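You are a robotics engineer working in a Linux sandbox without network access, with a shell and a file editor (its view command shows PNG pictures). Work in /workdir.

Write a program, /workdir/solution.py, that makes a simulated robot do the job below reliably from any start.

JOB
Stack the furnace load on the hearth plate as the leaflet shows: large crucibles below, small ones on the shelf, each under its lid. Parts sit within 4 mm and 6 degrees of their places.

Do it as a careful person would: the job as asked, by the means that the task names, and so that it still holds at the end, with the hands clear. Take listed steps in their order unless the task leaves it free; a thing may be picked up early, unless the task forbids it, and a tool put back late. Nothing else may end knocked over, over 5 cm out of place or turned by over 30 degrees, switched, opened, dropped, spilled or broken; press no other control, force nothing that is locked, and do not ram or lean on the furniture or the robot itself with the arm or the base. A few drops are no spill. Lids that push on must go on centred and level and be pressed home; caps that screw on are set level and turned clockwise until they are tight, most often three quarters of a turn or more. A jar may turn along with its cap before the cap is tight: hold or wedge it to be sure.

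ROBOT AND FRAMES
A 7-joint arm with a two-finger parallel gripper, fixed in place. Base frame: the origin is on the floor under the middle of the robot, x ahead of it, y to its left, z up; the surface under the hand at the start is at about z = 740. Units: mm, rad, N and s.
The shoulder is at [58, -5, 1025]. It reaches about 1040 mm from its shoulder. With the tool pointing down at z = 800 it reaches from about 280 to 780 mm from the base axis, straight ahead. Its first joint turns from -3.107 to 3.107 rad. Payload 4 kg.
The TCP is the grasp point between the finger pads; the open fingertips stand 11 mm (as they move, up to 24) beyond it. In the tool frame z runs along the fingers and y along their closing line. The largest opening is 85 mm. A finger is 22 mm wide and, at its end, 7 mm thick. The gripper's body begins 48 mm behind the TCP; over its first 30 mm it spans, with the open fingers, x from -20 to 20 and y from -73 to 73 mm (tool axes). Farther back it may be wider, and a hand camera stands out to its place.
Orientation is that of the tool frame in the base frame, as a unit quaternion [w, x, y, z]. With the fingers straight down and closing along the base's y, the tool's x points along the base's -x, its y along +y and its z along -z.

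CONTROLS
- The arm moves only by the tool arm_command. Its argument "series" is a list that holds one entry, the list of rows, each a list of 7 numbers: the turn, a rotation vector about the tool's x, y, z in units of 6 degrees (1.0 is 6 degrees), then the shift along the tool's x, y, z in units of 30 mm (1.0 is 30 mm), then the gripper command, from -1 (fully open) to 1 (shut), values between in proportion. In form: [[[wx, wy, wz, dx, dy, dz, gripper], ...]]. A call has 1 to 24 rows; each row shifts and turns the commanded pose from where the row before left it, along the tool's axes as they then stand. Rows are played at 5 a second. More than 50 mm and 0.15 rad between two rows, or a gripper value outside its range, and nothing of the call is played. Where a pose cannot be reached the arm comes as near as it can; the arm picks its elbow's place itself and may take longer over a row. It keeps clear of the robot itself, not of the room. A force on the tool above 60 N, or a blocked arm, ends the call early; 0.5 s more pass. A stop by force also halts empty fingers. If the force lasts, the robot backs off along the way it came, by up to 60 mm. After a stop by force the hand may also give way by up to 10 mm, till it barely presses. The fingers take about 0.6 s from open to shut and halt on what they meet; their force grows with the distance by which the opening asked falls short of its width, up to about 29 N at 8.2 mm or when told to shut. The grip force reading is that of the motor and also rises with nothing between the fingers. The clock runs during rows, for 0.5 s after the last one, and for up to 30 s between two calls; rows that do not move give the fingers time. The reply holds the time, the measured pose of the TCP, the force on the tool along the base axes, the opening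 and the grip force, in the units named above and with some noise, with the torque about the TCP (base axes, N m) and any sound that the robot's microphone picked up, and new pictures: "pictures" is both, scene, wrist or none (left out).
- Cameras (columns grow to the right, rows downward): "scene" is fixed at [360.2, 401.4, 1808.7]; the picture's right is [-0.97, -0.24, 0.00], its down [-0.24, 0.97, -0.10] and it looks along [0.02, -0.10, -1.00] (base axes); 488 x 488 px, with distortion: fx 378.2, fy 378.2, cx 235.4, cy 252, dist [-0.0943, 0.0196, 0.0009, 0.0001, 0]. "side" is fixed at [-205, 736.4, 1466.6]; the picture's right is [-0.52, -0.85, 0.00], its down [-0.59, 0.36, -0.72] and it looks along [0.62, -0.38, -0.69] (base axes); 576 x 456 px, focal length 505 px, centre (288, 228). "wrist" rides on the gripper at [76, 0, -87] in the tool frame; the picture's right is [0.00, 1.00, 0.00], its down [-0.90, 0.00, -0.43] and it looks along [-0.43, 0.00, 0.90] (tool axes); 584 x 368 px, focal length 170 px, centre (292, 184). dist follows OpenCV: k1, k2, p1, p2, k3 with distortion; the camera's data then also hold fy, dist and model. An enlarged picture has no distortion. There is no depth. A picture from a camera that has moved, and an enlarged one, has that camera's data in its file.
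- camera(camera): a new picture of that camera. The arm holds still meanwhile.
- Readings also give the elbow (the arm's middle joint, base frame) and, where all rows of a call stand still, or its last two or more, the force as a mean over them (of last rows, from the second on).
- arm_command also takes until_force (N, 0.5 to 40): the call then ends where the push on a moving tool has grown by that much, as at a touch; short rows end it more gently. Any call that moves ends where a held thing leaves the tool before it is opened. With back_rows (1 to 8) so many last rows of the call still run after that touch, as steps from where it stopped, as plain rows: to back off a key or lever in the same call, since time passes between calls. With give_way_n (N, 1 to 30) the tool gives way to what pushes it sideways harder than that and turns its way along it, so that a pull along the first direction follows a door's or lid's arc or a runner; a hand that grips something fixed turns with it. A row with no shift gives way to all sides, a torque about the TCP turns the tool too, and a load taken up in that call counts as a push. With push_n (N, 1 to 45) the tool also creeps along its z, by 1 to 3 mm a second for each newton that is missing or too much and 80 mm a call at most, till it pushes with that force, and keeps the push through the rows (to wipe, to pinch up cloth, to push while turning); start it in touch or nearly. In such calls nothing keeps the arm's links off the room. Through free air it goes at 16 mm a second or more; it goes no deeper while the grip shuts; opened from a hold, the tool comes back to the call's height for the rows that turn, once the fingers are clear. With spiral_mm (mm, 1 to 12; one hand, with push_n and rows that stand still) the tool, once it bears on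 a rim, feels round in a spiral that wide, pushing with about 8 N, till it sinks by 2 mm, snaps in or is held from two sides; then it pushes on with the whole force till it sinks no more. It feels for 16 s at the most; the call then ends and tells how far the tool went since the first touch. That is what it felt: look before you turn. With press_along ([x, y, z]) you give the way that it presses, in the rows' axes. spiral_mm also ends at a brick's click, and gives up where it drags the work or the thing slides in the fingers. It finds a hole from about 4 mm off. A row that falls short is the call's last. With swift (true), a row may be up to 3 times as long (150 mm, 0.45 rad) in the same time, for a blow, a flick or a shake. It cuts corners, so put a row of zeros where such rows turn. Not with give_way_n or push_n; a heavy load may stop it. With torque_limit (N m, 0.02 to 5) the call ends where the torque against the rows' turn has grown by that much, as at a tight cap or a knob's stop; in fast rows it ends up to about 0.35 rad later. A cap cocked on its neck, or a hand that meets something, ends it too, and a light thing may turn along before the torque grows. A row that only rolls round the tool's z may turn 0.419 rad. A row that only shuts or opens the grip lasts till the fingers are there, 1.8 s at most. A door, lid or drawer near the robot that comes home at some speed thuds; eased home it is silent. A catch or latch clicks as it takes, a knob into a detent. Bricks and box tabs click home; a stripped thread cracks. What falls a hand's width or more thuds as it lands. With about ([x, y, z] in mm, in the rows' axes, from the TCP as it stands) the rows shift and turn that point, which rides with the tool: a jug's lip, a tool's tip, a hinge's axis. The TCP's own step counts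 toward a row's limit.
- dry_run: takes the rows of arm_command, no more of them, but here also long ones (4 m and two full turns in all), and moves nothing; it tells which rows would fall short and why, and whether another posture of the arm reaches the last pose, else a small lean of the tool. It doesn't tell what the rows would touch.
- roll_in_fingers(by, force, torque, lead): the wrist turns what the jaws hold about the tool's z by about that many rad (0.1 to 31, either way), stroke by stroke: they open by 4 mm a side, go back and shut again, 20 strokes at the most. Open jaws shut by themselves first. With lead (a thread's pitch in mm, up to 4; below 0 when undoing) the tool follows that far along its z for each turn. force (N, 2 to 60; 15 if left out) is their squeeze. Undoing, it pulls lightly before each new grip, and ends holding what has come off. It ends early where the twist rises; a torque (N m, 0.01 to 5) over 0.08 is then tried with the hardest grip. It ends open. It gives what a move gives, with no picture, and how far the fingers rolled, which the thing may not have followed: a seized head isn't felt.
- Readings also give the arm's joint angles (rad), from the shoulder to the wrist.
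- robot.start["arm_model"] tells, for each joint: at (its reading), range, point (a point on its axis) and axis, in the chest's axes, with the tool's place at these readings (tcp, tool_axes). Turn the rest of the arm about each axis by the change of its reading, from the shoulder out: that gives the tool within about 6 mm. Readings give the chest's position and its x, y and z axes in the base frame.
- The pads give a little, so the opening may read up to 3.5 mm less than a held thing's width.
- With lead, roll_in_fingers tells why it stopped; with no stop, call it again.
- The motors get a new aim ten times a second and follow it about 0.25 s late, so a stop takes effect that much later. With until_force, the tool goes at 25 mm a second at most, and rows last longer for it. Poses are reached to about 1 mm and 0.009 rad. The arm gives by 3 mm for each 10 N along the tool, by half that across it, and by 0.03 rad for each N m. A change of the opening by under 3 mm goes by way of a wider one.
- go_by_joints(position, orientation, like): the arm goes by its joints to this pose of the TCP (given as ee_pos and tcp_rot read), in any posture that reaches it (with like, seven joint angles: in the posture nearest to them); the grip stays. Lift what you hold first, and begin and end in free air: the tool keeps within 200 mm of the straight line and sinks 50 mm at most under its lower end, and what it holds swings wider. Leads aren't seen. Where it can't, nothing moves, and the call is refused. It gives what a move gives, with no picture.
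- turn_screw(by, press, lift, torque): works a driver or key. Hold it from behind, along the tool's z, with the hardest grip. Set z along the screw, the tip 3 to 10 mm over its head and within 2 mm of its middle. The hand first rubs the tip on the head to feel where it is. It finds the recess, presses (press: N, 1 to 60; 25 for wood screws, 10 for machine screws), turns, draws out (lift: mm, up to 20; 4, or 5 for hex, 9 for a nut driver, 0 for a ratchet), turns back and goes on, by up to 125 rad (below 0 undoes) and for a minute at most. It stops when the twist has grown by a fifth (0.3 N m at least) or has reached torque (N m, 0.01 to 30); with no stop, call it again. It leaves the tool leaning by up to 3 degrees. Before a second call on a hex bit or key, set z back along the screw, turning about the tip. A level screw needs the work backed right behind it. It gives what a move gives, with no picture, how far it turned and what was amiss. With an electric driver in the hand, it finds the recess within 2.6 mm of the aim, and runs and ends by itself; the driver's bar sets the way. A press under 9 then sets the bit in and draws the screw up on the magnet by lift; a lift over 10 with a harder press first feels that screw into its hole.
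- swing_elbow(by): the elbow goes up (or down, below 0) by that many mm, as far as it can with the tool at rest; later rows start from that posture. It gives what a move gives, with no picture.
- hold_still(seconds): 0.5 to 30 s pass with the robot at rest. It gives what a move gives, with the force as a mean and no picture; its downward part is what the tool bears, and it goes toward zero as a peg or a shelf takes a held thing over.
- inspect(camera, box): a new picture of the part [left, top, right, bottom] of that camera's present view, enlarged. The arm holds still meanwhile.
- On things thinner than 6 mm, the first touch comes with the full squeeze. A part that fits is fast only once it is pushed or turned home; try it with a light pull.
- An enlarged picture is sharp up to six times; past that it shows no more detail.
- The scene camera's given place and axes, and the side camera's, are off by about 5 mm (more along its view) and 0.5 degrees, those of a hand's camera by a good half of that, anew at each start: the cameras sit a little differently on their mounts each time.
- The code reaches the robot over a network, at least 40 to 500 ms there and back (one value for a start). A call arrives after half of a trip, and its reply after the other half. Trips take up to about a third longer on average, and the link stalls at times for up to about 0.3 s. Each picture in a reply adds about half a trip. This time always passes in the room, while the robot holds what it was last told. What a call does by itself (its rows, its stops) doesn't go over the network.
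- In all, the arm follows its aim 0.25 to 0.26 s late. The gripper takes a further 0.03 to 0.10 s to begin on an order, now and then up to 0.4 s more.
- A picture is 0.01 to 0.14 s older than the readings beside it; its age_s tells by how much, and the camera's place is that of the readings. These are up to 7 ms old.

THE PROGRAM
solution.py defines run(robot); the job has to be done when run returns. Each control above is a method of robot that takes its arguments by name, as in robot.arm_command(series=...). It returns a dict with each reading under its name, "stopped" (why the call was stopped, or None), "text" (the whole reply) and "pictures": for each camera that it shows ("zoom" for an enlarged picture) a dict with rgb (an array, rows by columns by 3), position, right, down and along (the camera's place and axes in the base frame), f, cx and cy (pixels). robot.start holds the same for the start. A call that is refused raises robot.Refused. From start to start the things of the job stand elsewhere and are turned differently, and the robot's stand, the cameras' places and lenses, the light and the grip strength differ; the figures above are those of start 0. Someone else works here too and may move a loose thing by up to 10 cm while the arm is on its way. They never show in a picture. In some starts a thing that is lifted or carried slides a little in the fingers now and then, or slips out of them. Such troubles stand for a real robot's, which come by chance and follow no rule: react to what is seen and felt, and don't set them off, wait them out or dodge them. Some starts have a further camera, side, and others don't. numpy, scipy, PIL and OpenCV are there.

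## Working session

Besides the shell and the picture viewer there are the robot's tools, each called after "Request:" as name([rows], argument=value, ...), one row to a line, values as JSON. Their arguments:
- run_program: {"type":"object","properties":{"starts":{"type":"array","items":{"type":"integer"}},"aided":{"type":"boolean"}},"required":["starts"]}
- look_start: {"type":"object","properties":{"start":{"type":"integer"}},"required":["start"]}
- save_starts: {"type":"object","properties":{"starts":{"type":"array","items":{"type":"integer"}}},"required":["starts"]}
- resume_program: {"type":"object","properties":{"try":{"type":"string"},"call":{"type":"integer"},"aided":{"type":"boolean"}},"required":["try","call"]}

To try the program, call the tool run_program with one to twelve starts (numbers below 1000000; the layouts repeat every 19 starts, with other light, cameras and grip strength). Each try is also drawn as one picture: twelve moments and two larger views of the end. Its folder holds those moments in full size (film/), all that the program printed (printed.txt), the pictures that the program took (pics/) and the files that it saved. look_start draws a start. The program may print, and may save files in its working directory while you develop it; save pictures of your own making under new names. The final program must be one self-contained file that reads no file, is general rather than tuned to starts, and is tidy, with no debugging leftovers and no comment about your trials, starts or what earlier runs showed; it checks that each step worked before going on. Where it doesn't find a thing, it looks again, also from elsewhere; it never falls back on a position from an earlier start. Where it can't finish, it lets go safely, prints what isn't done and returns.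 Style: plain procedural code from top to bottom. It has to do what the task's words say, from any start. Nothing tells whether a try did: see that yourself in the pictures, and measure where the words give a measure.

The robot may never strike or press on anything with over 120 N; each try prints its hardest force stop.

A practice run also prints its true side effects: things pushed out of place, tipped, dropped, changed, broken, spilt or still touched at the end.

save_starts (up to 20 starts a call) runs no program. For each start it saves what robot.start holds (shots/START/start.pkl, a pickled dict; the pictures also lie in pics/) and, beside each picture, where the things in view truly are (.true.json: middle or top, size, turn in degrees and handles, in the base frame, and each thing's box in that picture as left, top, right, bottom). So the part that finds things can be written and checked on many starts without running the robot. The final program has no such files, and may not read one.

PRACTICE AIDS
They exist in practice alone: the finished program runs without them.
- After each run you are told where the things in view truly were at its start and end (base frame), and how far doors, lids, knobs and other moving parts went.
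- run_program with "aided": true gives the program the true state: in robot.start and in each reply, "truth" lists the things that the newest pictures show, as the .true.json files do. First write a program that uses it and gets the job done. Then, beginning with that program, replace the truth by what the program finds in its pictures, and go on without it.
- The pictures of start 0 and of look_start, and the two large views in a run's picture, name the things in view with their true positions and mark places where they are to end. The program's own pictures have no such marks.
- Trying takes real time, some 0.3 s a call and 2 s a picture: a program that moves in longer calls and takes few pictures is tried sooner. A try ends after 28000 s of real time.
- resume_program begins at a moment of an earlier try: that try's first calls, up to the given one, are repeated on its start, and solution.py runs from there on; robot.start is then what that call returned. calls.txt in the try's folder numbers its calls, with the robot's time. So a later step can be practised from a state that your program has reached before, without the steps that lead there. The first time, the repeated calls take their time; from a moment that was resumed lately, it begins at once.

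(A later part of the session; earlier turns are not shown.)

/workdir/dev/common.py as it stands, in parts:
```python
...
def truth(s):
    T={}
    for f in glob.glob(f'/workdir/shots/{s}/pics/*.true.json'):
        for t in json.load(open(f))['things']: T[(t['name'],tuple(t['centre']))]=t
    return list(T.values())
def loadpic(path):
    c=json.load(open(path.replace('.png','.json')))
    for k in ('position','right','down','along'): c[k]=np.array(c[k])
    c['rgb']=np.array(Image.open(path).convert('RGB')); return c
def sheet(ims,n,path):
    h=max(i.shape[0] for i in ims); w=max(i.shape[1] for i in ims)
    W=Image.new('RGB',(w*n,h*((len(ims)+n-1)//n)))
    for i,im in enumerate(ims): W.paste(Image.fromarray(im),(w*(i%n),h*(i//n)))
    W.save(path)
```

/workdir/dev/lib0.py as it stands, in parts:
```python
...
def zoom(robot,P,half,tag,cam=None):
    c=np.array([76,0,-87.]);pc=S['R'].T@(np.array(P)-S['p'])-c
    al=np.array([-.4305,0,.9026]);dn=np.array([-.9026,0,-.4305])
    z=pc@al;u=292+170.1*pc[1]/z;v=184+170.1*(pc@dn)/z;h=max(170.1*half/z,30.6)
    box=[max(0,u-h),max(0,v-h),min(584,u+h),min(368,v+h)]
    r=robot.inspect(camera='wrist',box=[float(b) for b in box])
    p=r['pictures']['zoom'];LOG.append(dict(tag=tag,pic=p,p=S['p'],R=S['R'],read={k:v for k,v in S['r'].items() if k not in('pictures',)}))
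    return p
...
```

View /workdir/pics/a.png

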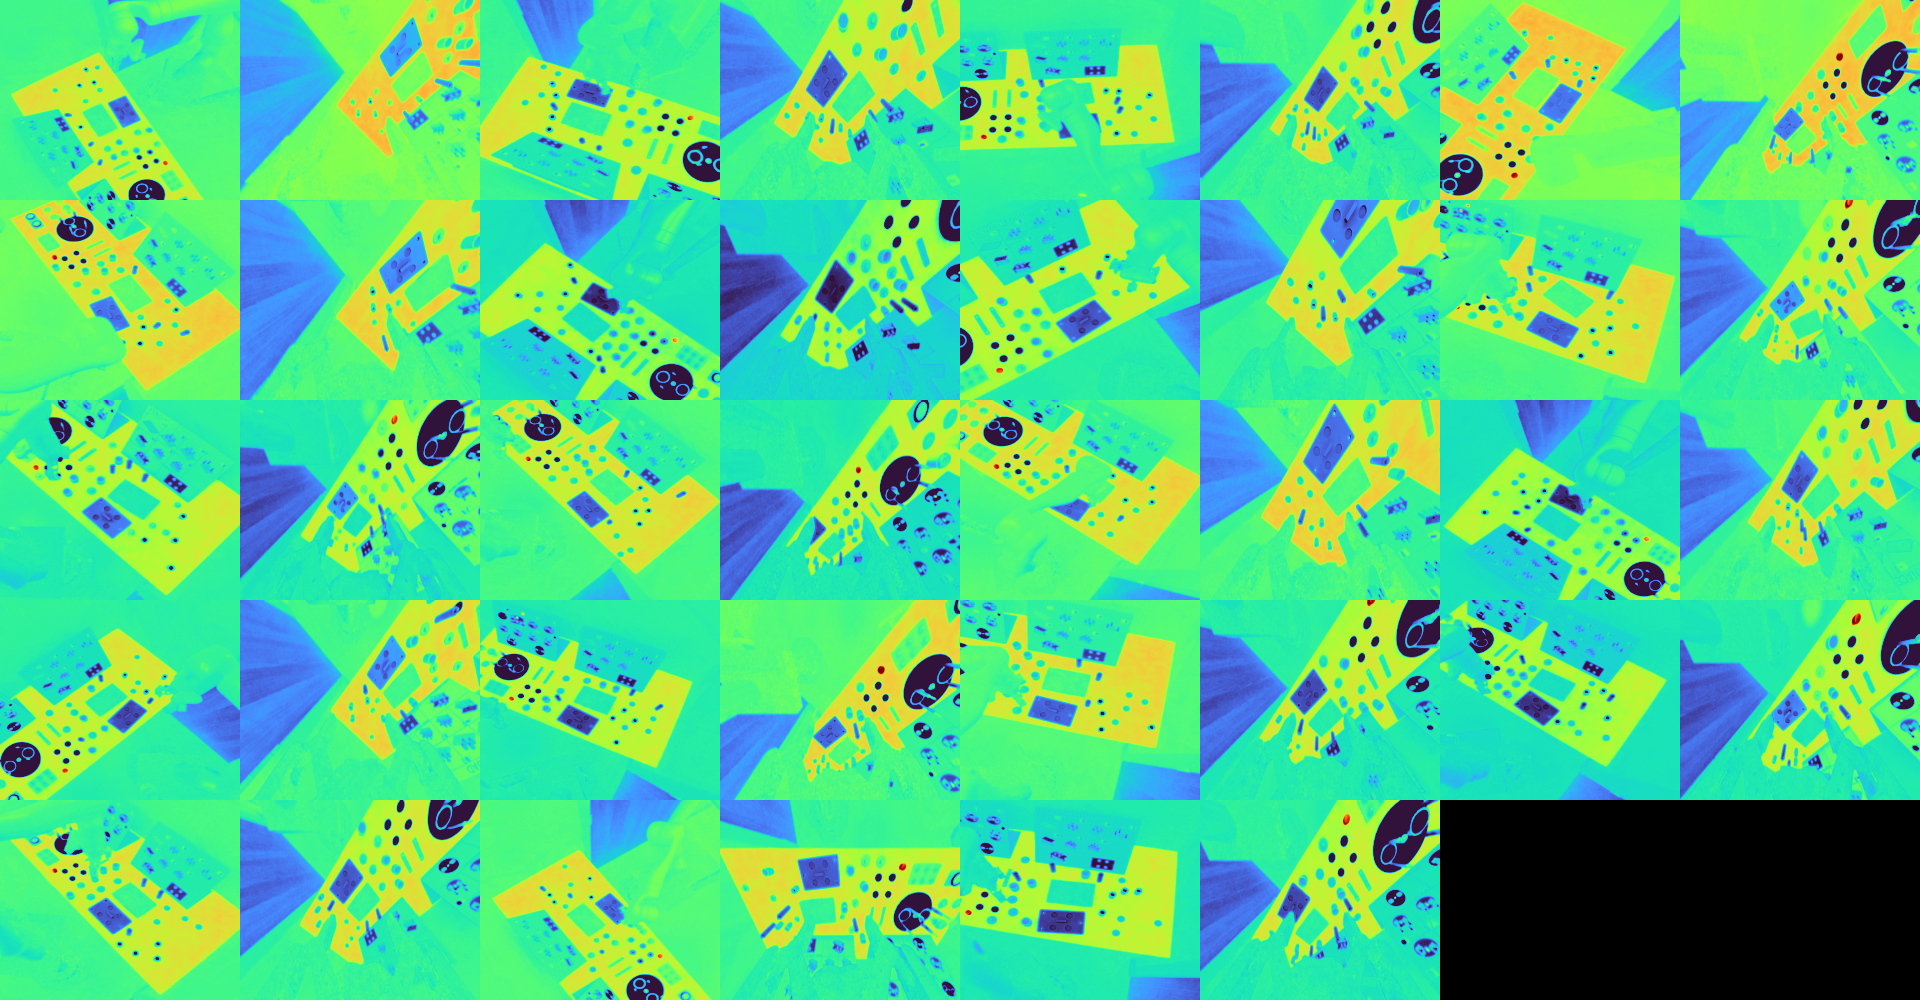

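```bash
cd /workdir/dev; cat > p1_base.py <<'EOF'
"""Stacks the furnace load on the hearth plate in the order of the leaflet.

Lengths are in mm and angles in rad, in the base frame unless a name says otherwise.
"""
from types import SimpleNamespace

import cv2
import numpy as np
from scipy.optimize import least_squares
from scipy.spatial.transform import Rotation

UP = np.array([0.0, 0.0, 1.0])

# The robot.
SHOULDER = np.array([58.0, -5.0, 1025.0])
UPPER_ARM, FOREARM, WRIST_TO_TCP = 420.8, 314.4, 309.5
FULL_OPENING = 85.0
CAMERA_PLACE = np.array([76.2, 0.0, -86.75])
CAMERA_AXES = np.array([[0.0, -0.9027, -0.4303], [1.0, 0.0, 0.0], [0.0, -0.4303, 0.9027]])

EOF
cat > p3_geo.py <<'EOF'

# ---------------------------------------------------------------- geometry

def turn(rotvec):
    return Rotation.from_rotvec(rotvec).as_matrix()


def turn_between(a, b):
    """The rotation vector, in the axes of a, that leads from orientation a to b."""
    return Rotation.from_matrix(a.T @ b).as_rotvec()


def wrap(angle):
    return (angle + np.pi) % (2 * np.pi) - np.pi


def level(heading):
    return np.array([np.cos(heading), np.sin(heading), 0.0])


def heading_of(vector):
    return np.arctan2(vector[1], vector[0])


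def flat(vector):
    return np.hypot(vector[..., 0], vector[..., 1])


def at_height(point, z):
    return np.array([point[0], point[1], z])


def hand_axes(heading, lean):
    """Fingers down, the camera's side towards heading, the fingertips leaned that way too."""
    down = np.column_stack([level(heading), level(heading - np.pi / 2), -UP])
    return down @ turn([0.0, lean, 0.0])


def hand_heading(axes):
    return heading_of(axes[:, 1]) + np.pi / 2


def fingertip(opening):
    """How far the fingertips stand beyond the TCP; they swing on links as they close."""
    return np.sqrt(56.7 ** 2 - (opening / 2 - 5.5) ** 2) - 32.0


def hand_boxes(opening):
    """The fingers and the palm as boxes (low corner, high corner) in the tool frame."""
    tip, y = fingertip(opening), opening / 2
    finger = [((-11, y, tip - 20), (11, y + 8, tip)),
              ((-12, y, tip - 38), (12, y + 14, tip - 20)),
              ((-19, y, tip - 62), (19, y + 32, tip - 38))]
    other = [((a[0], -b[1], a[2]), (b[0], -a[1], b[2])) for a, b in finger]
    return np.array(finger + other + [((-20, -74, -95), (20, 74, -42))], float)


# ---------------------------------------------------------------- pictures

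def project(view, points):
    x, y, z = np.moveaxis((points - view.place) @ view.axes, -1, 0)
    z = np.maximum(z, 1.0)
    x, y = x / z, y / z
    if view.dist is not None:
        k1, k2, p1, p2, k3 = view.dist
        r2 = x * x + y * y
        gain = 1 + r2 * (k1 + r2 * (k2 + r2 * k3))
        x, y = (x * gain + 2 * p1 * x * y + p2 * (r2 + 2 * x * x),
                y * gain + 2 * p2 * x * y + p1 * (r2 + 2 * y * y))
    return np.stack([view.f * x + view.cx, view.f * y + view.cy], -1)


def sample(image, pixels):
    grid = (pixels - 0.5).astype(np.float32)
    return cv2.remap(image, grid[..., 0], grid[..., 1], cv2.INTER_LINEAR, borderMode=cv2.BORDER_REPLICATE)


def remount(view, mount):
    """Corrects a wrist view for the camera's shift (mm) and turn (mrad) on its mount."""
    view.place = view.given_place + view.given_axes @ mount[:3]
    view.axes = view.given_axes @ turn(mount[3:] / 1000)


def make_view(job, picture, on_wrist):
    """A picture with its camera's data, its blue-to-red ratio and its brightness."""
    place = np.array(picture["position"], float)
    axes = Rotation.from_matrix(np.column_stack([picture[k] for k in ("right", "down", "along")])).as_matrix()
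    rgb = cv2.GaussianBlur(np.asarray(picture["rgb"], np.float32), (0, 0), 0.7)
    view = SimpleNamespace(rgb=rgb, blue=np.log((rgb[..., 2] + 12) / (rgb[..., 0] + 12)), light=rgb.mean(2),
                           given_place=place, given_axes=axes, place=place, axes=axes, f=picture["f"],
                           cx=picture["cx"], cy=picture["cy"], dist=picture.get("dist"), on_wrist=on_wrist)
    if on_wrist:
        view.tool_axes = axes @ CAMERA_AXES.T
        view.tcp = place - view.tool_axes @ CAMERA_PLACE
        view.opening = job.opening
        remount(view, job.mount)
    return view


def in_sight(view, points, border=2):
    """Which points lie inside the picture and not behind the fingers or the palm."""
    pixels = project(view, points)
    height, width = view.light.shape
    seen = ((pixels > border) & (pixels < (width - border, height - border))).all(-1)
    if view.on_wrist:
        eye = (view.place - view.tcp) @ view.tool_axes
        rays = (points[seen] - view.place) @ view.tool_axes + 1e-9
        free = np.ones(len(rays), bool)
        for low, high in hand_boxes(view.opening):
            a, b = (low - 0.6 - eye) / rays, (high + 0.6 - eye) / rays
            enter, leave = np.minimum(a, b).max(1), np.maximum(a, b).min(1)
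            free &= (enter > leave) | (enter > 1) | (leave < 0)
        seen[seen] = free
    return seen


def close_up(job, points, margin=6.0):
    """An enlarged wrist picture that just takes in these points."""
    wide = job.wrist_view
    eye = SimpleNamespace(given_place=job.tcp + job.axes @ CAMERA_PLACE, given_axes=job.axes @ CAMERA_AXES,
                          f=wide.f, cx=wide.cx, cy=wide.cy, dist=None)
    remount(eye, job.mount)
    pixels = project(eye, np.concatenate([points + d for d in margin * np.vstack([np.eye(3), -np.eye(3)])]))
    size = np.array(wide.light.shape[::-1], float)
    low, high = np.clip(pixels.min(0), 0, size), np.clip(pixels.max(0), 0, size)
    half = size / 2 * np.clip(((high - low) / size).max(), 1 / 6, 1)
    middle = np.clip((low + high) / 2, half, size - half)
    reply = job.robot.inspect(camera="wrist", box=[float(v) for v in (*(middle - half), *(middle + half))])
    return make_view(job, reply["pictures"]["zoom"], True)


EOF
cat > p4_move.py <<'EOF'
# ---------------------------------------------------------------- moving

def take_readings(job, reply):
    w, x, y, z = reply["tcp_rot"]
    job.tcp = np.array(reply["ee_pos"], float)
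    job.axes = Rotation.from_quat([x, y, z, w]).as_matrix()
    job.opening = float(reply["width"])
    job.reply = reply


def side_angle(point, axes):
    """How far the camera's side of the hand is turned from pointing away from the shoulder."""
    return wrap(hand_heading(axes) - heading_of(point - SHOULDER))


def pose_between(start, goal, share, start_side=None):
    """A pose on the straight way. The hand turns about the vertical, never through its last joint's stop."""
    (p0, a0), (p1, a1) = start, goal
    side0 = side_angle(p0, a0) if start_side is None else start_side
    sweep = side_angle(p1, a1) - side0 + wrap(heading_of(p1 - SHOULDER) - heading_of(p0 - SHOULDER))
    rest = turn_between(turn(sweep * UP) @ a0, a1)
    return p0 + share * (p1 - p0), turn(share * sweep * UP) @ a0 @ turn(share * rest)


def move(job, point, axes=None, step=40.0, **options):
    """Moves the TCP straight to a pose, easing in and out. Tells whether it went without a stop."""
    start, goal = (job.tcp, job.axes), (point, job.axes if axes is None else axes)
    roll = job.reply["joint angles"][6]
    side = roll + wrap(side_angle(*start) - roll)
    swing = 4 * np.linalg.norm(turn_between(job.axes, pose_between(start, goal, 0.25, side)[1]))
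    rows = max(np.linalg.norm(point - job.tcp) / step, swing / 0.13)
    speeds = np.ones(int(np.ceil(rows)) or 1)
    if rows > 2:
        speeds = np.r_[0.4, 0.75, speeds[2:], 0.7, 0.3]
    poses = [start] + [pose_between(start, goal, s, side) for s in np.cumsum(speeds) / speeds.sum()]
    series = [[*(turn_between(a0, a1) / np.radians(6)), *((p1 - p0) @ a0 / 30), job.grip]
              for (p0, a0), (p1, a1) in zip(poses, poses[1:])]
    for first in range(0, len(series), 24):
        chunk = [[float(v) for v in row] for row in series[first:first + 24]]
        take_readings(job, job.robot.arm_command(series=[chunk], **options))
        if job.reply["stopped"]:
            return False
    return True


def set_fingers(job, opening):
    """Opens or closes the fingers to about this width; 0 is the full squeeze."""
    job.grip = float(np.clip(1 - 2 * opening / FULL_OPENING, -1, 1))
    take_readings(job, job.robot.arm_command(series=[[[0.0] * 6 + [job.grip]] * 2]))


EOF
cat > p5_bench.py <<'EOF'
# ---------------------------------------------------------------- the bench

def grid(origin, right, xs, ys):
    """A level grid of points: columns run along right, rows at right angles to it."""
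    x, y = np.meshgrid(xs, ys)
    return origin + x[..., None] * right + y[..., None] * np.cross(UP, right)


def bare_bench(views, points):
    """Which of these points show the bench's blue top in at least one view."""
    bare = np.zeros(points.shape[:2], bool)
    for view in views:
        seen = in_sight(view, points)
        blue = sample(view.blue, project(view, points))
        if seen.any():
            bare |= seen & (blue > np.percentile(view.blue, 96) - 0.15)
    return cv2.morphologyEx(bare.astype(np.uint8), cv2.MORPH_OPEN, np.ones((3, 3), np.uint8))


def find_bench(job, views):
    """Finds the bench's front edge, its axes, and the walls at its right end and its back."""
    steps = np.arange(-1300.0, 1300.0, 4.0)
    points = grid(job.table * UP, level(0.0), steps, steps)
    bare = bare_bench(views, points)
    count, labels, stats, _ = cv2.connectedComponentsWithStats(cv2.dilate(bare, np.ones((15, 15), np.uint8)))
    if count < 2:
        raise RuntimeError("the bench was not found")
    bare &= (labels == 1 + stats[1:, cv2.CC_STAT_AREA].argmax()).astype(np.uint8)
    rim = points[(bare > 0) & (cv2.erode(bare, np.ones((3, 3), np.uint8)) == 0)]

    def straightness(heading):
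        depth = rim @ level(heading)
        near = np.percentile(depth, 0.5)
        return np.exp(-((depth - near) / 8) ** 2).sum() * (near > 100)

    job.ahead = level(max(np.radians(np.arange(-180, 180, 0.25)), key=straightness))
    job.right = np.cross(job.ahead, UP)
    job.front, job.back = np.percentile(rim @ job.ahead, [0.5, 99.7])
    job.wall = np.percentile(rim @ job.right, 99.7)


EOF
cat > collect.py <<'EOF'
def bench_point(job,u,v,z): return u*job.right+v*job.ahead+z*UP
def run(robot):
    job=SimpleNamespace(robot=robot,grip=-1.0,mount=np.zeros(6),table=740.0)
    take_readings(job,robot.start)
    views=[make_view(job,p,k=='wrist') for k,p in robot.start['pictures'].items()]
    job.wrist_view=[v for v in views if v.on_wrist][0]
    find_bench(job,views)
    print(np.degrees(heading_of(job.ahead)),job.front,job.back,job.wall)
    def rep():
        r=job.reply;print(job.tcp,r['joint angles'],r['elbow'],'wall',round(job.wall-np.array(r['elbow'])@job.right),r['stopped'])
    axes=hand_axes(heading_of(job.ahead),0.3)
    us=[-250,0,min(250,job.wall-200)]
    if job.tcp@job.right>0: us=us[::-1]
    for u in us:
        move(job,bench_point(job,u,job.front+230,1090)-axes@CAMERA_PLACE,axes);rep()
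        for v0,v1 in ((-10,300),(250,600)):
            close_up(job,np.array([bench_point(job,u+du,job.front+v,740) for du in(-230,230) for v in (v0,v1)]))
    T=[t for t in robot.start['truth'] if t['name']=='hearth plate'][0]
    H=np.array(T['centre'])+[0,0,10];x=level(np.radians(T['yaw']));y=np.cross(UP,x)
    pts=np.array([H+a*x+b*y for a in(-100,100) for b in(-64,64)])
    for side,lean in ((-1.3,0.),(0,.45),(1.3,0.)):
        axes=hand_axes(heading_of(job.ahead)+side,lean)
        sight=axes@CAMERA_AXES@np.array([0,-.15,1]);sight/=np.linalg.norm(sight)
        move(job,H-230*sight-axes@CAMERA_PLACE,axes);rep()
        close_up(job,pts)
    r=robot.swing_elbow(by=60);print(r['text']);take_readings(job,r);rep()
EOF
cat p1_base.py p3_geo.py p4_move.py p5_bench.py collect.py > ../solution.py
cat > t2.py <<'EOF'
import sys;sys.path.insert(0,'/workdir')
from solution import *
import common,time
for s in range(19):
  st=common.start(s)
  for cams in (('scene','wrist'),('scene','wrist','side')):
    job=SimpleNamespace(mount=np.zeros(6),table=740.0,opening=85)
    views=[make_view(job,st['pictures'][k],k=='wrist') for k in cams];t=time.time()
    find_bench(job,views)
    h=[t for t in common.truth(s) if t['name']=='hearth plate'][0]['centre']
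    print(s,np.round([np.degrees(heading_of(job.ahead)),job.front,job.back-job.front,job.wall,h@job.ahead-job.front,h@job.right]),round(time.time()-t,1),end=' | ')
  print()
EOF
python3 t2.py
```

```text
0 [ 44. 377. 620. 435. 239.  -4.] 0.3 | 0 [ 45. 376. 620. 450. 240.  12.] 0.3 | 
1 [ 44. 383. 616. 582. 249. 153.] 0.3 | 1 [ 45. 376. 619. 605. 255. 158.] 0.3 | 
2 [  45.  371.  616.  353.  301. -110.] 0.3 | 2 [  45.  371.  620.  353.  301. -110.] 0.3 | 
3 [ 45. 377. 612. 405. 240. -41.] 0.3 | 3 [ 45. 368. 622. 402. 249. -44.] 0.3 | 
4 [ 45. 430. 618. 391. 243. -65.] 0.3 | 4 [ 45. 417. 630. 391. 256. -65.] 0.3 | 
5 [ 44. 327. 613. 449. 248. -39.] 0.2 | 5 [ 46. 321. 628. 462. 255. -26.] 0.3 | 
6 [ 44. 429. 623. 405. 240. -70.] 0.2 | 6 [ 45. 428. 637. 409. 241. -67.] 0.2 | 
7 [ 45. 380. 626. 538. 290. 112.] 0.2 | 7 [ 45. 380. 626. 538. 290. 112.] 0.3 | 
8 [ 45. 325. 619. 486. 255.  71.] 0.3 | 8 [ 45. 325. 619. 492. 255.  71.] 0.3 | 
9 [ 44. 373. 618. 548. 267.  98.] 0.3 | 9 [ 44. 373. 618. 548. 267.  98.] 0.3 | 
10 [ 44. 335. 634. 442. 240.   7.] 0.2 | 10 [ 45. 325. 636. 455. 249.  20.] 0.3 | 
11 [ 44. 331. 619. 394. 248. -62.] 0.3 | 11 [ 44. 323. 628. 394. 257. -62.] 0.3 | 
12 [ 44. 381. 621. 487. 245.  58.] 0.3 | 12 [ 45. 371. 631. 502. 254.  66.] 0.3 | 
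13 [ 45. 368. 605. 382. 262. -57.] 0.2 | 13 [ 45. 368. 619. 382. 262. -57.] 0.3 | 
14 [ 44. 376. 607. 536. 255.  87.] 0.2 | 14 [ 44. 367. 622. 542. 264.  87.] 0.3 | 
15 [ 45. 377. 614. 499. 244.  33.] 0.3 | 15 [ 45. 376. 617. 495. 245.  30.] 0.3 | 
16 [ 45. 331. 617. 543. 249.  93.] 0.3 | 16 [ 45. 322. 624. 547. 257.  96.] 0.3 | 
17 [  0. 336. 616. 460. 249.   7.] 0.2 | 17 [  0. 320. 632. 460. 265.   7.] 0.3 | 
18 [ 45. 325. 617. 543. 256.  86.] 0.2 | 18 [ 45. 325. 619. 541. 256.  84.] 0.3 | 
```

Request:
run_program(starts=[1,3,5,7,9,14,17], aided=true)

```text
start 1: the program ran to its end; ended at 22 s after 16 calls; force stops 0; side effects: none; picture: runs/005_start1/film.png
truly, at the start (base frame, mm): hearth plate middle [558.0, 334.0, 750.0], turned -44.0 degrees; furnace shelf middle [487.0, 196.0, 754.0], turned -43.0 degrees; shelf prop middle [567.0, 500.0, 782.0], turned -156.0 degrees; shelf prop middle [619.0, 440.0, 782.0], turned 39.0 degrees; shelf prop middle [669.0, 223.0, 782.0], turned 24.0 degrees; large crucible middle [315.0, 277.0, 760.0], turned -42.0 degrees; large crucible lid middle [379.0, 339.0, 750.0], turned 28.0 degrees; large crucible middle [224.0, 375.0, 760.0], turned 150.0 degrees; large crucible lid middle [306.0, 390.0, 750.0], turned -71.0 degrees; large crucible middle [393.0, 435.0, 760.0], turned -28.0 degrees; large crucible lid middle [439.0, 519.0, 750.0], turned -34.0 degrees; large crucible middle [335.0, 491.0, 760.0], turned 83.0 degrees; large crucible lid middle [463.0, 658.0, 750.0], turned 100.0 degrees; small crucible middle [633.0, 86.0, 758.0], turned 128.0 degrees; small crucible lid middle [639.0, -47.0, 750.0], turned -114.0 degrees; small crucible middle [641.0, 160.0, 758.0], turned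 22.0 degrees
truly, at the end (base frame, mm): hearth plate middle [558.0, 334.0, 750.0], turned -44.0 degrees; furnace shelf middle [487.0, 196.0, 754.0], turned -43.0 degrees; shelf prop middle [567.0, 500.0, 782.0], turned -156.0 degrees; shelf prop middle [619.0, 440.0, 782.0], turned 39.0 degrees; shelf prop middle [669.0, 223.0, 782.0], turned 24.0 degrees; large crucible middle [315.0, 277.0, 760.0], turned -42.0 degrees; large crucible lid middle [379.0, 339.0, 750.0], turned 28.0 degrees; large crucible middle [224.0, 375.0, 760.0], turned 150.0 degrees; large crucible lid middle [306.0, 390.0, 750.0], turned -71.0 degrees; large crucible middle [393.0, 435.0, 760.0], turned -28.0 degrees; large crucible lid middle [439.0, 519.0, 750.0], turned -34.0 degrees; large crucible middle [335.0, 491.0, 760.0], turned 83.0 degrees; large crucible lid middle [463.0, 658.0, 750.0], turned 100.0 degrees; small crucible middle [633.0, 86.0, 758.0], turned 128.0 degrees; small crucible lid middle [639.0, -47.0, 750.0], turned -114.0 degrees; small crucible middle [641.0, 160.0, 758.0], turned 22.0 degrees
45.0 376.18080759124325 995.606347910659 605.2834046956847
[570.6 218.2 984.7] [0.457, 0.45, 0.194, 1.527, -0.283, 0.925, 0.635] [226.5, 75.1, 1401.7] wall 498 None
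[396.  396.6 984. ] [1.047, 0.353, 0.227, 1.688, -0.086, 0.805, -0.012] [140.4, 123.5, 1417.6] wall 593 None
[218.2 572.5 984.9] [1.515, 0.552, 0.218, 1.36, 0.052, 0.988, -0.583] [76.8, 222.2, 1383.0] wall 708 None
[552.1 337.7 892.7] [0.806, 0.829, 0.44, 1.141, -0.339, 1.243, -0.895] [282.3, 218.2, 1305.8] wall 560 None
[510.1 287.  876.1] [0.384, 0.504, -0.155, 1.939, -0.152, 0.272, 0.419] [249.5, 71.0, 1395.0] wall 479 None
[561.8 325.5 893.5] [0.394, 0.843, -0.387, 1.124, 0.305, 1.225, 1.319] [351.9, 114.1, 1308.7] wall 437 None
t: 21.6
ee_pos: [561.9, 325.3, 893.9]
tcp_rot: [0.001, 0.505, 0.863, 0.003]
contact_force: [0.0, -0.4, -0.3]
ft_torque: [0.01, 0.01, -0.01]
width: 85.2
grasp_force: 0.0
joint angles: [0.478, 0.819, -0.199, 1.127, 0.155, 1.206, 1.412]
elbow: [333.0, 134.3, 1315.2]
out of reach, approached as far as the arm can: row 1
chest position: [0.1, 0.1, 1024.9]
chest axes: [[1.0, 0.0, 0.0], [0.0, 1.0, 0.0], [0.0, 0.0, 1.0]]
[561.9 325.3 893.9] [0.478, 0.819, -0.199, 1.127, 0.155, 1.206, 1.412] [333.0, 134.3, 1315.2] wall 465 None

start 3: the program ran to its end; ended at 24 s after 16 calls; force stops 0; side effects: none; picture: runs/005_start3/film.png
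truly, at the start (base frame, mm): hearth plate middle [405.0, 467.0, 750.0], turned -45.0 degrees; furnace shelf middle [298.0, 378.0, 754.0], turned -45.0 degrees; shelf prop middle [520.0, 387.0, 782.0], turned 168.0 degrees; shelf prop middle [375.0, 274.0, 782.0], turned 129.0 degrees; shelf prop middle [488.0, 556.0, 782.0], turned 74.0 degrees; large crucible middle [178.0, 454.0, 760.0], turned 43.0 degrees; large crucible lid middle [196.0, 557.0, 750.0], turned 64.0 degrees; large crucible middle [227.0, 662.0, 760.0], turned 179.0 degrees; large crucible lid middle [375.0, 643.0, 750.0], turned -103.0 degrees; large crucible middle [287.0, 618.0, 760.0], turned -58.0 degrees; large crucible lid middle [39.0, 570.0, 750.0], turned -45.0 degrees; large crucible middle [296.0, 734.0, 760.0], turned -8.0 degrees; large crucible lid middle [129.0, 522.0, 750.0], turned 3.0 degrees; small crucible middle [525.0, 299.0, 758.0], turned -151.0 degrees; small crucible lid middle [693.0, 338.0, 750.0], turned 33.0 degrees; small crucible middle [742.0, 457.0, 758.0], turned -82.0 degrees
truly, at the end (base frame, mm): hearth plate middle [405.0, 467.0, 750.0], turned -45.0 degrees; furnace shelf middle [298.0, 378.0, 754.0], turned -45.0 degrees; shelf prop middle [520.0, 387.0, 782.0], turned 168.0 degrees; shelf prop middle [375.0, 274.0, 782.0], turned 129.0 degrees; shelf prop middle [488.0, 556.0, 782.0], turned 74.0 degrees; large crucible middle [178.0, 454.0, 760.0], turned 43.0 degrees; large crucible lid middle [196.0, 557.0, 750.0], turned 64.0 degrees; large crucible middle [227.0, 662.0, 760.0], turned 179.0 degrees; large crucible lid middle [375.0, 643.0, 750.0], turned -103.0 degrees; large crucible middle [287.0, 618.0, 760.0], turned -58.0 degrees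; large crucible lid middle [39.0, 570.0, 750.0], turned -45.0 degrees; large crucible middle [296.0, 734.0, 760.0], turned -8.0 degrees; large crucible lid middle [129.0, 522.0, 750.0], turned 3.0 degrees; small crucible middle [525.0, 299.0, 758.0], turned -151.0 degrees; small crucible lid middle [693.0, 338.0, 750.0], turned 33.0 degrees; small crucible middle [742.0, 457.0, 758.0], turned -82.0 degrees
45.0 367.69552621700467 989.9494936611666 401.63665171395894
[211.9 566.3 983.7] [1.738, 0.569, 0.579, 1.407, -0.197, 0.977, -0.405] [29.9, 228.7, 1377.5] wall 542 None
[389.9 389.3 987.2] [1.304, 0.358, 0.572, 1.712, -0.253, 0.836, 0.14] [108.3, 144.5, 1416.0] wall 427 None
[532.4 247.4 984.7] [0.799, 0.421, 0.552, 1.632, -0.45, 0.915, 0.707] [185.1, 120.5, 1407.4] wall 356 None
[397.2 472.2 892.6] [1.339, 0.869, 0.819, 1.232, -0.616, 1.292, -1.052] [141.5, 313.9, 1294.2] wall 524 None
[358.2 419.3 876.2] [1.292, 0.475, 0.382, 2.026, -0.365, 0.234, 0.131] [118.3, 185.3, 1396.6] wall 449 None
[408.9 459.  892.3] [0.925, 0.761, 0.014, 1.229, -0.01, 1.154, 1.175] [239.2, 228.4, 1333.1] wall 394 None
t: 23.4
ee_pos: [408.9, 458.9, 892.5]
tcp_rot: [0.0, 0.505, 0.863, -0.001]
contact_force: [-0.6, 0.0, 0.1]
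ft_torque: [-0.01, -0.05, 0.03]
width: 85.2
grasp_force: 0.0
joint angles: [0.925, 0.759, 0.014, 1.23, -0.01, 1.154, 1.175]
elbow: [239.2, 228.4, 1333.1]
out of reach, approached as far as the arm can: row 1
chest position: [0.2, 0.1, 1024.8]
chest axes: [[1.0, 0.0, 0.0], [0.0, 1.0, 0.0], [0.0, 0.0, 1.0]]
[408.9 458.9 892.5] [0.925, 0.759, 0.014, 1.23, -0.01, 1.154, 1.175] [239.2, 228.4, 1333.1] wall 394 None

start 5: the program ran to its end; ended at 22 s after 16 calls; force stops 0; side effects: none; picture: runs/005_start5/film.png
truly, at the start (base frame, mm): hearth plate middle [385.0, 429.0, 750.0], turned -49.0 degrees; furnace shelf middle [290.0, 305.0, 754.0], turned -38.0 degrees; shelf prop middle [347.0, 630.0, 782.0], turned 89.0 degrees; shelf prop middle [338.0, 691.0, 782.0], turned -68.0 degrees; shelf prop middle [417.0, 189.0, 782.0], turned 162.0 degrees; large crucible middle [174.0, 388.0, 760.0], turned 120.0 degrees; large crucible lid middle [202.0, 461.0, 750.0], turned 139.0 degrees; large crucible middle [171.0, 530.0, 760.0], turned 31.0 degrees; large crucible lid middle [130.0, 449.0, 750.0], turned 53.0 degrees; large crucible middle [266.0, 506.0, 760.0], turned 45.0 degrees; large crucible lid middle [302.0, 574.0, 750.0], turned -179.0 degrees; large crucible middle [267.0, 634.0, 760.0], turned 40.0 degrees; large crucible lid middle [225.0, 590.0, 750.0], turned 44.0 degrees; small crucible middle [429.0, 90.0, 758.0], turned -91.0 degrees; small crucible lid middle [501.0, 333.0, 750.0], turned -91.0 degrees; small crucible middle [468.0, 258.0, 758.0], turned -14.0 degrees
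truly, at the end (base frame, mm): hearth plate middle [385.0, 429.0, 750.0], turned -49.0 degrees; furnace shelf middle [290.0, 305.0, 754.0], turned -38.0 degrees; shelf prop middle [347.0, 630.0, 782.0], turned 89.0 degrees; shelf prop middle [338.0, 691.0, 782.0], turned -68.0 degrees; shelf prop middle [417.0, 189.0, 782.0], turned 162.0 degrees; large crucible middle [174.0, 388.0, 760.0], turned 120.0 degrees; large crucible lid middle [202.0, 461.0, 750.0], turned 139.0 degrees; large crucible middle [171.0, 530.0, 760.0], turned 31.0 degrees; large crucible lid middle [130.0, 449.0, 750.0], turned 53.0 degrees; large crucible middle [266.0, 506.0, 760.0], turned 45.0 degrees; large crucible lid middle [302.0, 574.0, 750.0], turned -179.0 degrees; large crucible middle [267.0, 634.0, 760.0], turned 40.0 degrees; large crucible lid middle [225.0, 590.0, 750.0], turned 44.0 degrees; small crucible middle [429.0, 90.0, 758.0], turned -91.0 degrees; small crucible lid middle [501.0, 333.0, 750.0], turned -91.0 degrees; small crucible middle [468.0, 258.0, 758.0], turned -14.0 degrees
45.5 320.95981366985404 948.4774187648503 462.0705640559835
[175.2 535.3 985.2] [1.663, 0.457, 0.307, 1.527, 0.044, 0.93, -0.628] [47.5, 186.2, 1400.1] wall 559 None
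[354.5 359.5 983.5] [1.148, 0.241, 0.307, 1.852, -0.079, 0.764, -0.017] [107.7, 91.3, 1432.7] wall 449 None
[530.3 183.9 984.4] [0.539, 0.351, 0.358, 1.702, -0.377, 0.887, 0.785] [189.8, 70.0, 1417.7] wall 376 None
[379.3 434.3 894.4] [1.314, 0.742, 0.684, 1.41, -0.48, 1.161, -1.077] [139.3, 276.4, 1333.4] wall 556 None
[336.2 381.1 874.3] [1.204, 0.398, 0.265, 2.162, -0.133, 0.15, -0.058] [122.7, 150.5, 1413.1] wall 480 None
[389.1 420.  892.9] [0.75, 0.684, -0.265, 1.41, 0.187, 1.072, 1.045] [258.1, 177.4, 1351.5] wall 402 None
t: 21.9
ee_pos: [390.0, 419.7, 892.7]
tcp_rot: [-0.002, 0.502, 0.865, 0.0]
contact_force: [0.6, -0.3, 0.7]
ft_torque: [-0.02, -0.02, -0.02]
width: 85.0
grasp_force: 0.0
joint angles: [0.749, 0.686, -0.265, 1.407, 0.187, 1.073, 1.045]
elbow: [259.7, 174.7, 1351.8]
out of reach, approached as far as the arm can: row 1
chest position: [0.0, -0.0, 1024.9]
chest axes: [[1.0, 0.0, 0.0], [0.0, 1.0, 0.0], [0.0, 0.0, 1.0]]
[390.  419.7 892.7] [0.749, 0.686, -0.265, 1.407, 0.187, 1.073, 1.045] [259.7, 174.7, 1351.8] wall 399 None

start 7: the program ran to its end; ended at 24 s after 16 calls; force stops 0; side effects: none; picture: runs/005_start7/film.png
truly, at the start (base frame, mm): hearth plate middle [555.0, 392.0, 750.0], turned -65.0 degrees; furnace shelf middle [425.0, 266.0, 754.0], turned -53.0 degrees; shelf prop middle [458.0, 601.0, 782.0], turned 54.0 degrees; shelf prop middle [417.0, 507.0, 782.0], turned 12.0 degrees; shelf prop middle [723.0, 326.0, 782.0], turned -177.0 degrees; large crucible middle [319.0, 378.0, 760.0], turned -88.0 degrees; large crucible lid middle [359.0, 450.0, 750.0], turned -64.0 degrees; large crucible middle [231.0, 458.0, 760.0], turned 129.0 degrees; large crucible lid middle [221.0, 381.0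, 750.0], turned 54.0 degrees; large crucible middle [332.0, 519.0, 760.0], turned -71.0 degrees; large crucible lid middle [133.0, 469.0, 750.0], turned -130.0 degrees; large crucible middle [363.0, 581.0, 760.0], turned 49.0 degrees; large crucible lid middle [493.0, 547.0, 750.0], turned -50.0 degrees; small crucible middle [473.0, 97.0, 758.0], turned -134.0 degrees; small crucible lid middle [558.0, 129.0, 750.0], turned -115.0 degrees; small crucible middle [642.0, 170.0, 758.0], turned -51.0 degrees
truly, at the end (base frame, mm): hearth plate middle [555.0, 392.0, 750.0], turned -65.0 degrees; furnace shelf middle [425.0, 266.0, 754.0], turned -53.0 degrees; shelf prop middle [458.0, 601.0, 782.0], turned 54.0 degrees; shelf prop middle [417.0, 507.0, 782.0], turned 12.0 degrees; shelf prop middle [723.0, 326.0, 782.0], turned -177.0 degrees; large crucible middle [319.0, 378.0, 760.0], turned -88.0 degrees; large crucible lid middle [359.0, 450.0, 750.0], turned -64.0 degrees; large crucible middle [231.0, 458.0, 760.0], turned 129.0 degrees; large crucible lid middle [221.0, 381.0, 750.0], turned 54.0 degrees; large crucible middle [332.0, 519.0, 760.0], turned -71.0 degrees; large crucible lid middle [133.0, 469.0, 750.0], turned -130.0 degrees; large crucible middle [363.0, 581.0, 760.0], turned 49.0 degrees; large crucible lid middle [493.0, 547.0, 750.0], turned -50.0 degrees; small crucible middle [473.0, 97.0, 758.0], turned -134.0 degrees; small crucible lid middle [558.0, 129.0, 750.0], turned -115.0 degrees; small crucible middle [642.0, 170.0, 758.0], turned -51.0 degrees
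44.75 380.336883104077 1006.0107451025222 538.4260389714674
[224.7 574.6 984.3] [1.651, 0.579, 0.476, 1.358, -0.136, 0.991, -0.435] [44.6, 232.5, 1373.9] wall 672 None
[398.7 395.8 985.1] [1.211, 0.374, 0.466, 1.681, -0.218, 0.833, 0.108] [119.6, 145.0, 1416.5] wall 557 None
[574.  216.6 983.7] [0.611, 0.471, 0.436, 1.529, -0.426, 0.956, 0.742] [224.1, 105.7, 1397.1] wall 456 None
[547.2 397.5 892.7] [0.972, 0.949, 0.723, 0.993, -0.574, 1.37, -0.89] [258.5, 283.6, 1265.0] wall 558 None
[508.7 345.9 878.8] [0.723, 0.541, 0.157, 1.845, -0.478, 0.353, 0.59] [225.6, 139.2, 1383.8] wall 478 None
[559.  384.5 891.4] [0.648, 0.897, -0.014, 0.955, 0.007, 1.293, 1.422] [325.7, 194.0, 1284.8] wall 447 None
t: 24.4
ee_pos: [559.1, 384.3, 891.6]
tcp_rot: [-0.002, 0.507, 0.862, 0.0]
contact_force: [0.3, 0.1, -0.5]
ft_torque: [-0.01, -0.03, 0.0]
width: 85.1
grasp_force: 0.0
joint angles: [0.648, 0.895, -0.014, 0.956, 0.007, 1.292, 1.421]
elbow: [325.7, 194.0, 1284.8]
out of reach, approached as far as the arm can: row 1
chest position: [-0.1, -0.1, 1024.8]
chest axes: [[1.0, 0.0, 0.0], [0.0, 1.0, 0.0], [0.0, 0.0, 1.0]]
[559.1 384.3 891.6] [0.648, 0.895, -0.014, 0.956, 0.007, 1.292, 1.421] [325.7, 194.0, 1284.8] wall 447 None

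start 9: the program ran to its end; ended at 21 s after 16 calls; force stops 0; side effects: none; picture: runs/005_start9/film.png
truly, at the start (base frame, mm): hearth plate middle [525.0, 378.0, 750.0], turned -46.0 degrees; furnace shelf middle [413.0, 238.0, 754.0], turned -48.0 degrees; shelf prop middle [594.0, 452.0, 782.0], turned 116.0 degrees; shelf prop middle [863.0, 338.0, 782.0], turned 179.0 degrees; shelf prop middle [518.0, 161.0, 782.0], turned -70.0 degrees; large crucible middle [408.0, 459.0, 760.0], turned 139.0 degrees; large crucible lid middle [333.0, 409.0, 750.0], turned 85.0 degrees; large crucible middle [416.0, 621.0, 760.0], turned -170.0 degrees; large crucible lid middle [222.0, 419.0, 750.0], turned -106.0 degrees; large crucible middle [385.0, 517.0, 760.0], turned -126.0 degrees; large crucible lid middle [472.0, 558.0, 750.0], turned 49.0 degrees; large crucible middle [341.0, 555.0, 760.0], turned 58.0 degrees; large crucible lid middle [281.0, 487.0, 750.0], turned 168.0 degrees; small crucible middle [642.0, 233.0, 758.0], turned -173.0 degrees; small crucible lid middle [695.0, 309.0, 750.0], turned -34.0 degrees; small crucible middle [705.0, 238.0, 758.0], turned -47.0 degrees
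truly, at the end (base frame, mm): hearth plate middle [525.0, 378.0, 750.0], turned -46.0 degrees; furnace shelf middle [413.0, 238.0, 754.0], turned -48.0 degrees; shelf prop middle [594.0, 452.0, 782.0], turned 116.0 degrees; shelf prop middle [863.0, 338.0, 782.0], turned 179.0 degrees; shelf prop middle [518.0, 161.0, 782.0], turned -70.0 degrees; large crucible middle [408.0, 459.0, 760.0], turned 139.0 degrees; large crucible lid middle [333.0, 409.0, 750.0], turned 85.0 degrees; large crucible middle [416.0, 621.0, 760.0], turned -170.0 degrees; large crucible lid middle [222.0, 419.0, 750.0], turned -106.0 degrees; large crucible middle [385.0, 517.0, 760.0], turned -126.0 degrees; large crucible lid middle [472.0, 558.0, 750.0], turned 49.0 degrees; large crucible middle [341.0, 555.0, 760.0], turned 58.0 degrees; large crucible lid middle [281.0, 487.0, 750.0], turned 168.0 degrees; small crucible middle [642.0, 233.0, 758.0], turned -173.0 degrees; small crucible lid middle [695.0, 309.0, 750.0], turned -34.0 degrees; small crucible middle [705.0, 238.0, 758.0], turned -47.0 degrees
44.5 372.87893394508086 990.8746426134256 547.541309408177
[220.8 568.8 985.2] [1.724, 0.578, 0.586, 1.389, -0.204, 0.986, -0.391] [32.6, 230.5, 1374.6] wall 689 None
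[396.9 387.7 984.1] [1.281, 0.372, 0.567, 1.705, -0.264, 0.834, 0.148] [110.6, 146.2, 1415.7] wall 574 None
[571.2 212.4 985. ] [0.679, 0.475, 0.545, 1.543, -0.482, 0.974, 0.792] [215.0, 115.9, 1397.6] wall 480 None
[515.7 383.2 895. ] [1.075, 0.901, 0.84, 1.168, -0.648, 1.328, -0.812] [226.3, 286.2, 1282.9] wall 593 None
[477.5 330.9 875.7] [0.798, 0.492, 0.222, 1.965, -0.595, 0.293, 0.689] [205.0, 140.2, 1396.9] wall 504 None
[530.2 369.1 892.2] [0.689, 0.812, 0.065, 1.124, -0.058, 1.213, 1.45] [300.6, 190.4, 1309.8] wall 473 None
t: 21.2
ee_pos: [529.9, 369.2, 893.2]
tcp_rot: [-0.004, 0.508, 0.861, -0.001]
contact_force: [0.7, 0.8, 0.2]
ft_torque: [-0.01, -0.04, -0.01]
width: 85.3
grasp_force: 0.0
joint angles: [0.689, 0.81, 0.065, 1.124, -0.058, 1.213, 1.45]
elbow: [300.6, 190.4, 1309.8]
out of reach, approached as far as the arm can: row 1
chest position: [0.0, -0.2, 1024.8]
chest axes: [[1.0, 0.0, 0.0], [0.0, 1.0, 0.0], [0.0, 0.0, 1.0]]
[529.9 369.2 893.2] [0.689, 0.81, 0.065, 1.124, -0.058, 1.213, 1.45] [300.6, 190.4, 1309.8] wall 473 None

start 14: the program ran to its end; ended at 28 s after 16 calls; force stops 0; side effects: none; picture: runs/005_start14/film.png
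truly, at the start (base frame, mm): hearth plate middle [511.0, 380.0, 750.0], turned -45.0 degrees; furnace shelf middle [380.0, 277.0, 754.0], turned -49.0 degrees; shelf prop middle [525.0, 225.0, 782.0], turned 114.0 degrees; shelf prop middle [610.0, 433.0, 782.0], turned 171.0 degrees; shelf prop middle [643.0, 321.0, 782.0], turned 176.0 degrees; large crucible middle [410.0, 477.0, 760.0], turned -160.0 degrees; large crucible lid middle [331.0, 443.0, 750.0], turned 53.0 degrees; large crucible middle [255.0, 460.0, 760.0], turned 171.0 degrees; large crucible lid middle [248.0, 361.0, 750.0], turned 103.0 degrees; large crucible middle [425.0, 680.0, 760.0], turned 116.0 degrees; large crucible lid middle [467.0, 536.0, 750.0], turned -27.0 degrees; large crucible middle [438.0, 600.0, 760.0], turned 42.0 degrees; large crucible lid middle [359.0, 578.0, 750.0], turned -155.0 degrees; small crucible middle [689.0, -18.0, 758.0], turned -113.0 degrees; small crucible lid middle [658.0, 119.0, 750.0], turned 63.0 degrees; small crucible middle [578.0, 208.0, 758.0], turned 61.0 degrees
truly, at the end (base frame, mm): hearth plate middle [511.0, 380.0, 750.0], turned -45.0 degrees; furnace shelf middle [380.0, 277.0, 754.0], turned -49.0 degrees; shelf prop middle [525.0, 225.0, 782.0], turned 114.0 degrees; shelf prop middle [610.0, 433.0, 782.0], turned 171.0 degrees; shelf prop middle [643.0, 321.0, 782.0], turned 176.0 degrees; large crucible middle [410.0, 477.0, 760.0], turned -160.0 degrees; large crucible lid middle [331.0, 443.0, 750.0], turned 53.0 degrees; large crucible middle [255.0, 460.0, 760.0], turned 171.0 degrees; large crucible lid middle [248.0, 361.0, 750.0], turned 103.0 degrees; large crucible middle [425.0, 680.0, 760.0], turned 116.0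 degrees; large crucible lid middle [467.0, 536.0, 750.0], turned -27.0 degrees; large crucible middle [438.0, 600.0, 760.0], turned 42.0 degrees; large crucible lid middle [359.0, 578.0, 750.0], turned -155.0 degrees; small crucible middle [689.0, -18.0, 758.0], turned -113.0 degrees; small crucible lid middle [658.0, 119.0, 750.0], turned 63.0 degrees; small crucible middle [578.0, 208.0, 758.0], turned 61.0 degrees
44.5 366.7442553999425 988.7744851863871 541.965489426112
[217.1 563.6 985.1] [1.686, 0.553, 0.501, 1.407, -0.138, 0.974, -0.447] [41.6, 224.2, 1382.4] wall 673 None
[391.9 384.7 985.3] [1.244, 0.346, 0.499, 1.724, -0.213, 0.817, 0.105] [110.8, 135.2, 1418.2] wall 561 None
[566.9 207.  983.6] [0.618, 0.454, 0.464, 1.564, -0.445, 0.953, 0.78] [217.6, 107.3, 1399.5] wall 466 None
[503.1 384.8 892.4] [1.073, 0.869, 0.761, 1.197, -0.572, 1.288, -0.866] [221.0, 281.9, 1294.8] wall 588 None
[464.1 333.8 876.6] [0.752, 0.471, 0.127, 1.995, -0.464, 0.251, 0.545] [204.4, 125.9, 1398.9] wall 488 None
[515.8 372.7 892.2] [0.66, 0.792, -0.047, 1.166, 0.035, 1.189, 1.377] [302.4, 179.3, 1319.4] wall 458 None
t: 28.1
ee_pos: [515.8, 372.5, 892.5]
tcp_rot: [-0.001, 0.506, 0.862, -0.002]
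contact_force: [-0.4, 0.6, 0.7]
ft_torque: [-0.08, -0.05, 0.0]
width: 85.3
grasp_force: 0.1
joint angles: [0.66, 0.792, -0.047, 1.168, 0.035, 1.189, 1.375]
elbow: [302.4, 180.4, 1321.7]
out of reach, approached as far as the arm can: row 1
chest position: [0.1, 0.1, 1024.6]
chest axes: [[1.0, 0.0, 0.0], [0.0, 1.0, 0.0], [0.0, 0.0, 1.0]]
[515.8 372.5 892.5] [0.66, 0.792, -0.047, 1.168, 0.035, 1.189, 1.375] [302.4, 180.4, 1321.7] wall 459 None

start 17: the program ran to its end; ended at 28 s after 17 calls; force stops 0; side effects: none; picture: runs/005_start17/film.png
truly, at the start (base frame, mm): hearth plate middle [585.0, -7.0, 750.0], turned -85.0 degrees; furnace shelf middle [415.0, 20.0, 754.0], turned -85.0 degrees; shelf prop middle [635.0, 211.0, 782.0], turned -20.0 degrees; shelf prop middle [566.0, -189.0, 782.0], turned -54.0 degrees; shelf prop middle [664.0, -317.0, 782.0], turned -19.0 degrees; large crucible middle [402.0, 169.0, 760.0], turned 3.0 degrees; large crucible lid middle [374.0, 318.0, 750.0], turned -102.0 degrees; large crucible middle [462.0, 244.0, 760.0], turned 16.0 degrees; large crucible lid middle [371.0, 244.0, 750.0], turned 158.0 degrees; large crucible middle [557.0, 145.0, 760.0], turned -66.0 degrees; large crucible lid middle [544.0, 212.0, 750.0], turned -168.0 degrees; large crucible middle [741.0, 276.0, 760.0], turned 35.0 degrees; large crucible lid middle [697.0, 200.0, 750.0], turned -56.0 degrees; small crucible middle [407.0, -225.0, 758.0], turned -75.0 degrees; small crucible lid middle [518.0, -258.0, 750.0], turned -81.0 degrees; small crucible middle [657.0, -263.0, 758.0], turned -114.0 degrees
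truly, at the end (base frame, mm): hearth plate middle [585.0, -7.0, 750.0], turned -85.0 degrees; furnace shelf middle [415.0, 20.0, 754.0], turned -85.0 degrees; shelf prop middle [635.0, 211.0, 782.0], turned -20.0 degrees; shelf prop middle [566.0, -189.0, 782.0], turned -54.0 degrees; shelf prop middle [664.0, -317.0, 782.0], turned -19.0 degrees; large crucible middle [402.0, 169.0, 760.0], turned 3.0 degrees; large crucible lid middle [374.0, 318.0, 750.0], turned -102.0 degrees; large crucible middle [462.0, 244.0, 760.0], turned 16.0 degrees; large crucible lid middle [371.0, 244.0, 750.0], turned 158.0 degrees; large crucible middle [557.0, 145.0, 760.0], turned -66.0 degrees; large crucible lid middle [544.0, 212.0, 750.0], turned -168.0 degrees; large crucible middle [741.0, 276.0, 760.0], turned 35.0 degrees; large crucible lid middle [697.0, 200.0, 750.0], turned -56.0 degrees; small crucible middle [407.0, -225.0, 758.0], turned -75.0 degrees; small crucible lid middle [518.0, -258.0, 750.0], turned -81.0 degrees; small crucible middle [657.0, -263.0, 758.0], turned -114.0 degrees
0.0 320.0 952.0 460.0
[502.1 249.9 985.2] [0.485, 0.37, -0.178, 1.658, 0.307, 0.899, -0.81] [198.4, 64.7, 1417.9] wall 525 None
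[ 5.046e+02 -4.000e-01  9.847e+02] [-0.103, 0.195, -0.119, 1.902, 0.04, 0.74, -0.033] [141.8, -15.6, 1439.5] wall 444 None
[ 502. -251.  985.] [-0.649, 0.365, -0.031, 1.658, -0.211, 0.887, 0.738] [177.8, -95.5, 1418.0] wall 364 None
[583.8   1.8 890.2] [0.255, 0.668, 0.424, 1.471, -0.288, 1.065, -1.072] [315.1, 63.9, 1356.1] wall 524 None
[517.7  -5.8 878.8] [-0.063, 0.363, -0.051, 2.189, 0.065, 0.143, -0.047] [205.6, -14.1, 1418.4] wall 446 None
[582.8 -17.  891.7] [-0.346, 0.714, -0.545, 1.45, 0.396, 1.084, 1.026] [315.0, -98.9, 1344.3] wall 361 None
t: 27.4
ee_pos: [582.9, -16.9, 891.9]
tcp_rot: [0.001, 0.796, 0.605, 0.001]
contact_force: [-0.2, 0.1, -0.8]
ft_torque: [-0.05, 0.0, -0.02]
width: 85.0
grasp_force: 0.0
joint angles: [-0.108, 0.648, -0.126, 1.463, 0.089, 1.033, 1.264]
elbow: [310.0, -33.2, 1363.3]
out of reach, approached as far as the arm can: row 1
chest position: [0.1, 0.1, 1024.8]
chest axes: [[1.0, 0.0, 0.0], [0.0, 1.0, 0.0], [0.0, 0.0, 1.0]]
[582.9 -16.9 891.9] [-0.108, 0.648, -0.126, 1.463, 0.089, 1.033, 1.264] [310.0, -33.2, 1363.3] wall 427 None
```

```bash
cd /workdir; ls runs
```

```text
002_start2
003_start0
004_start0
005_start1
005_start14
005_start17
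005_start3
005_start5
005_start7
005_start9
```

```bash
cd /workdir/dev; python3 -c "
from common import *
ims=[]
for s in (9,5):
    ims+=[loadpic(f)['rgb'] for f in sorted(glob.glob(f'../runs/005_start{s}/pics/*zoom.png'))]
sheet(ims[:9]+ims[12:15],3,'../pics/a.png')"
```

```text
(no output)
```

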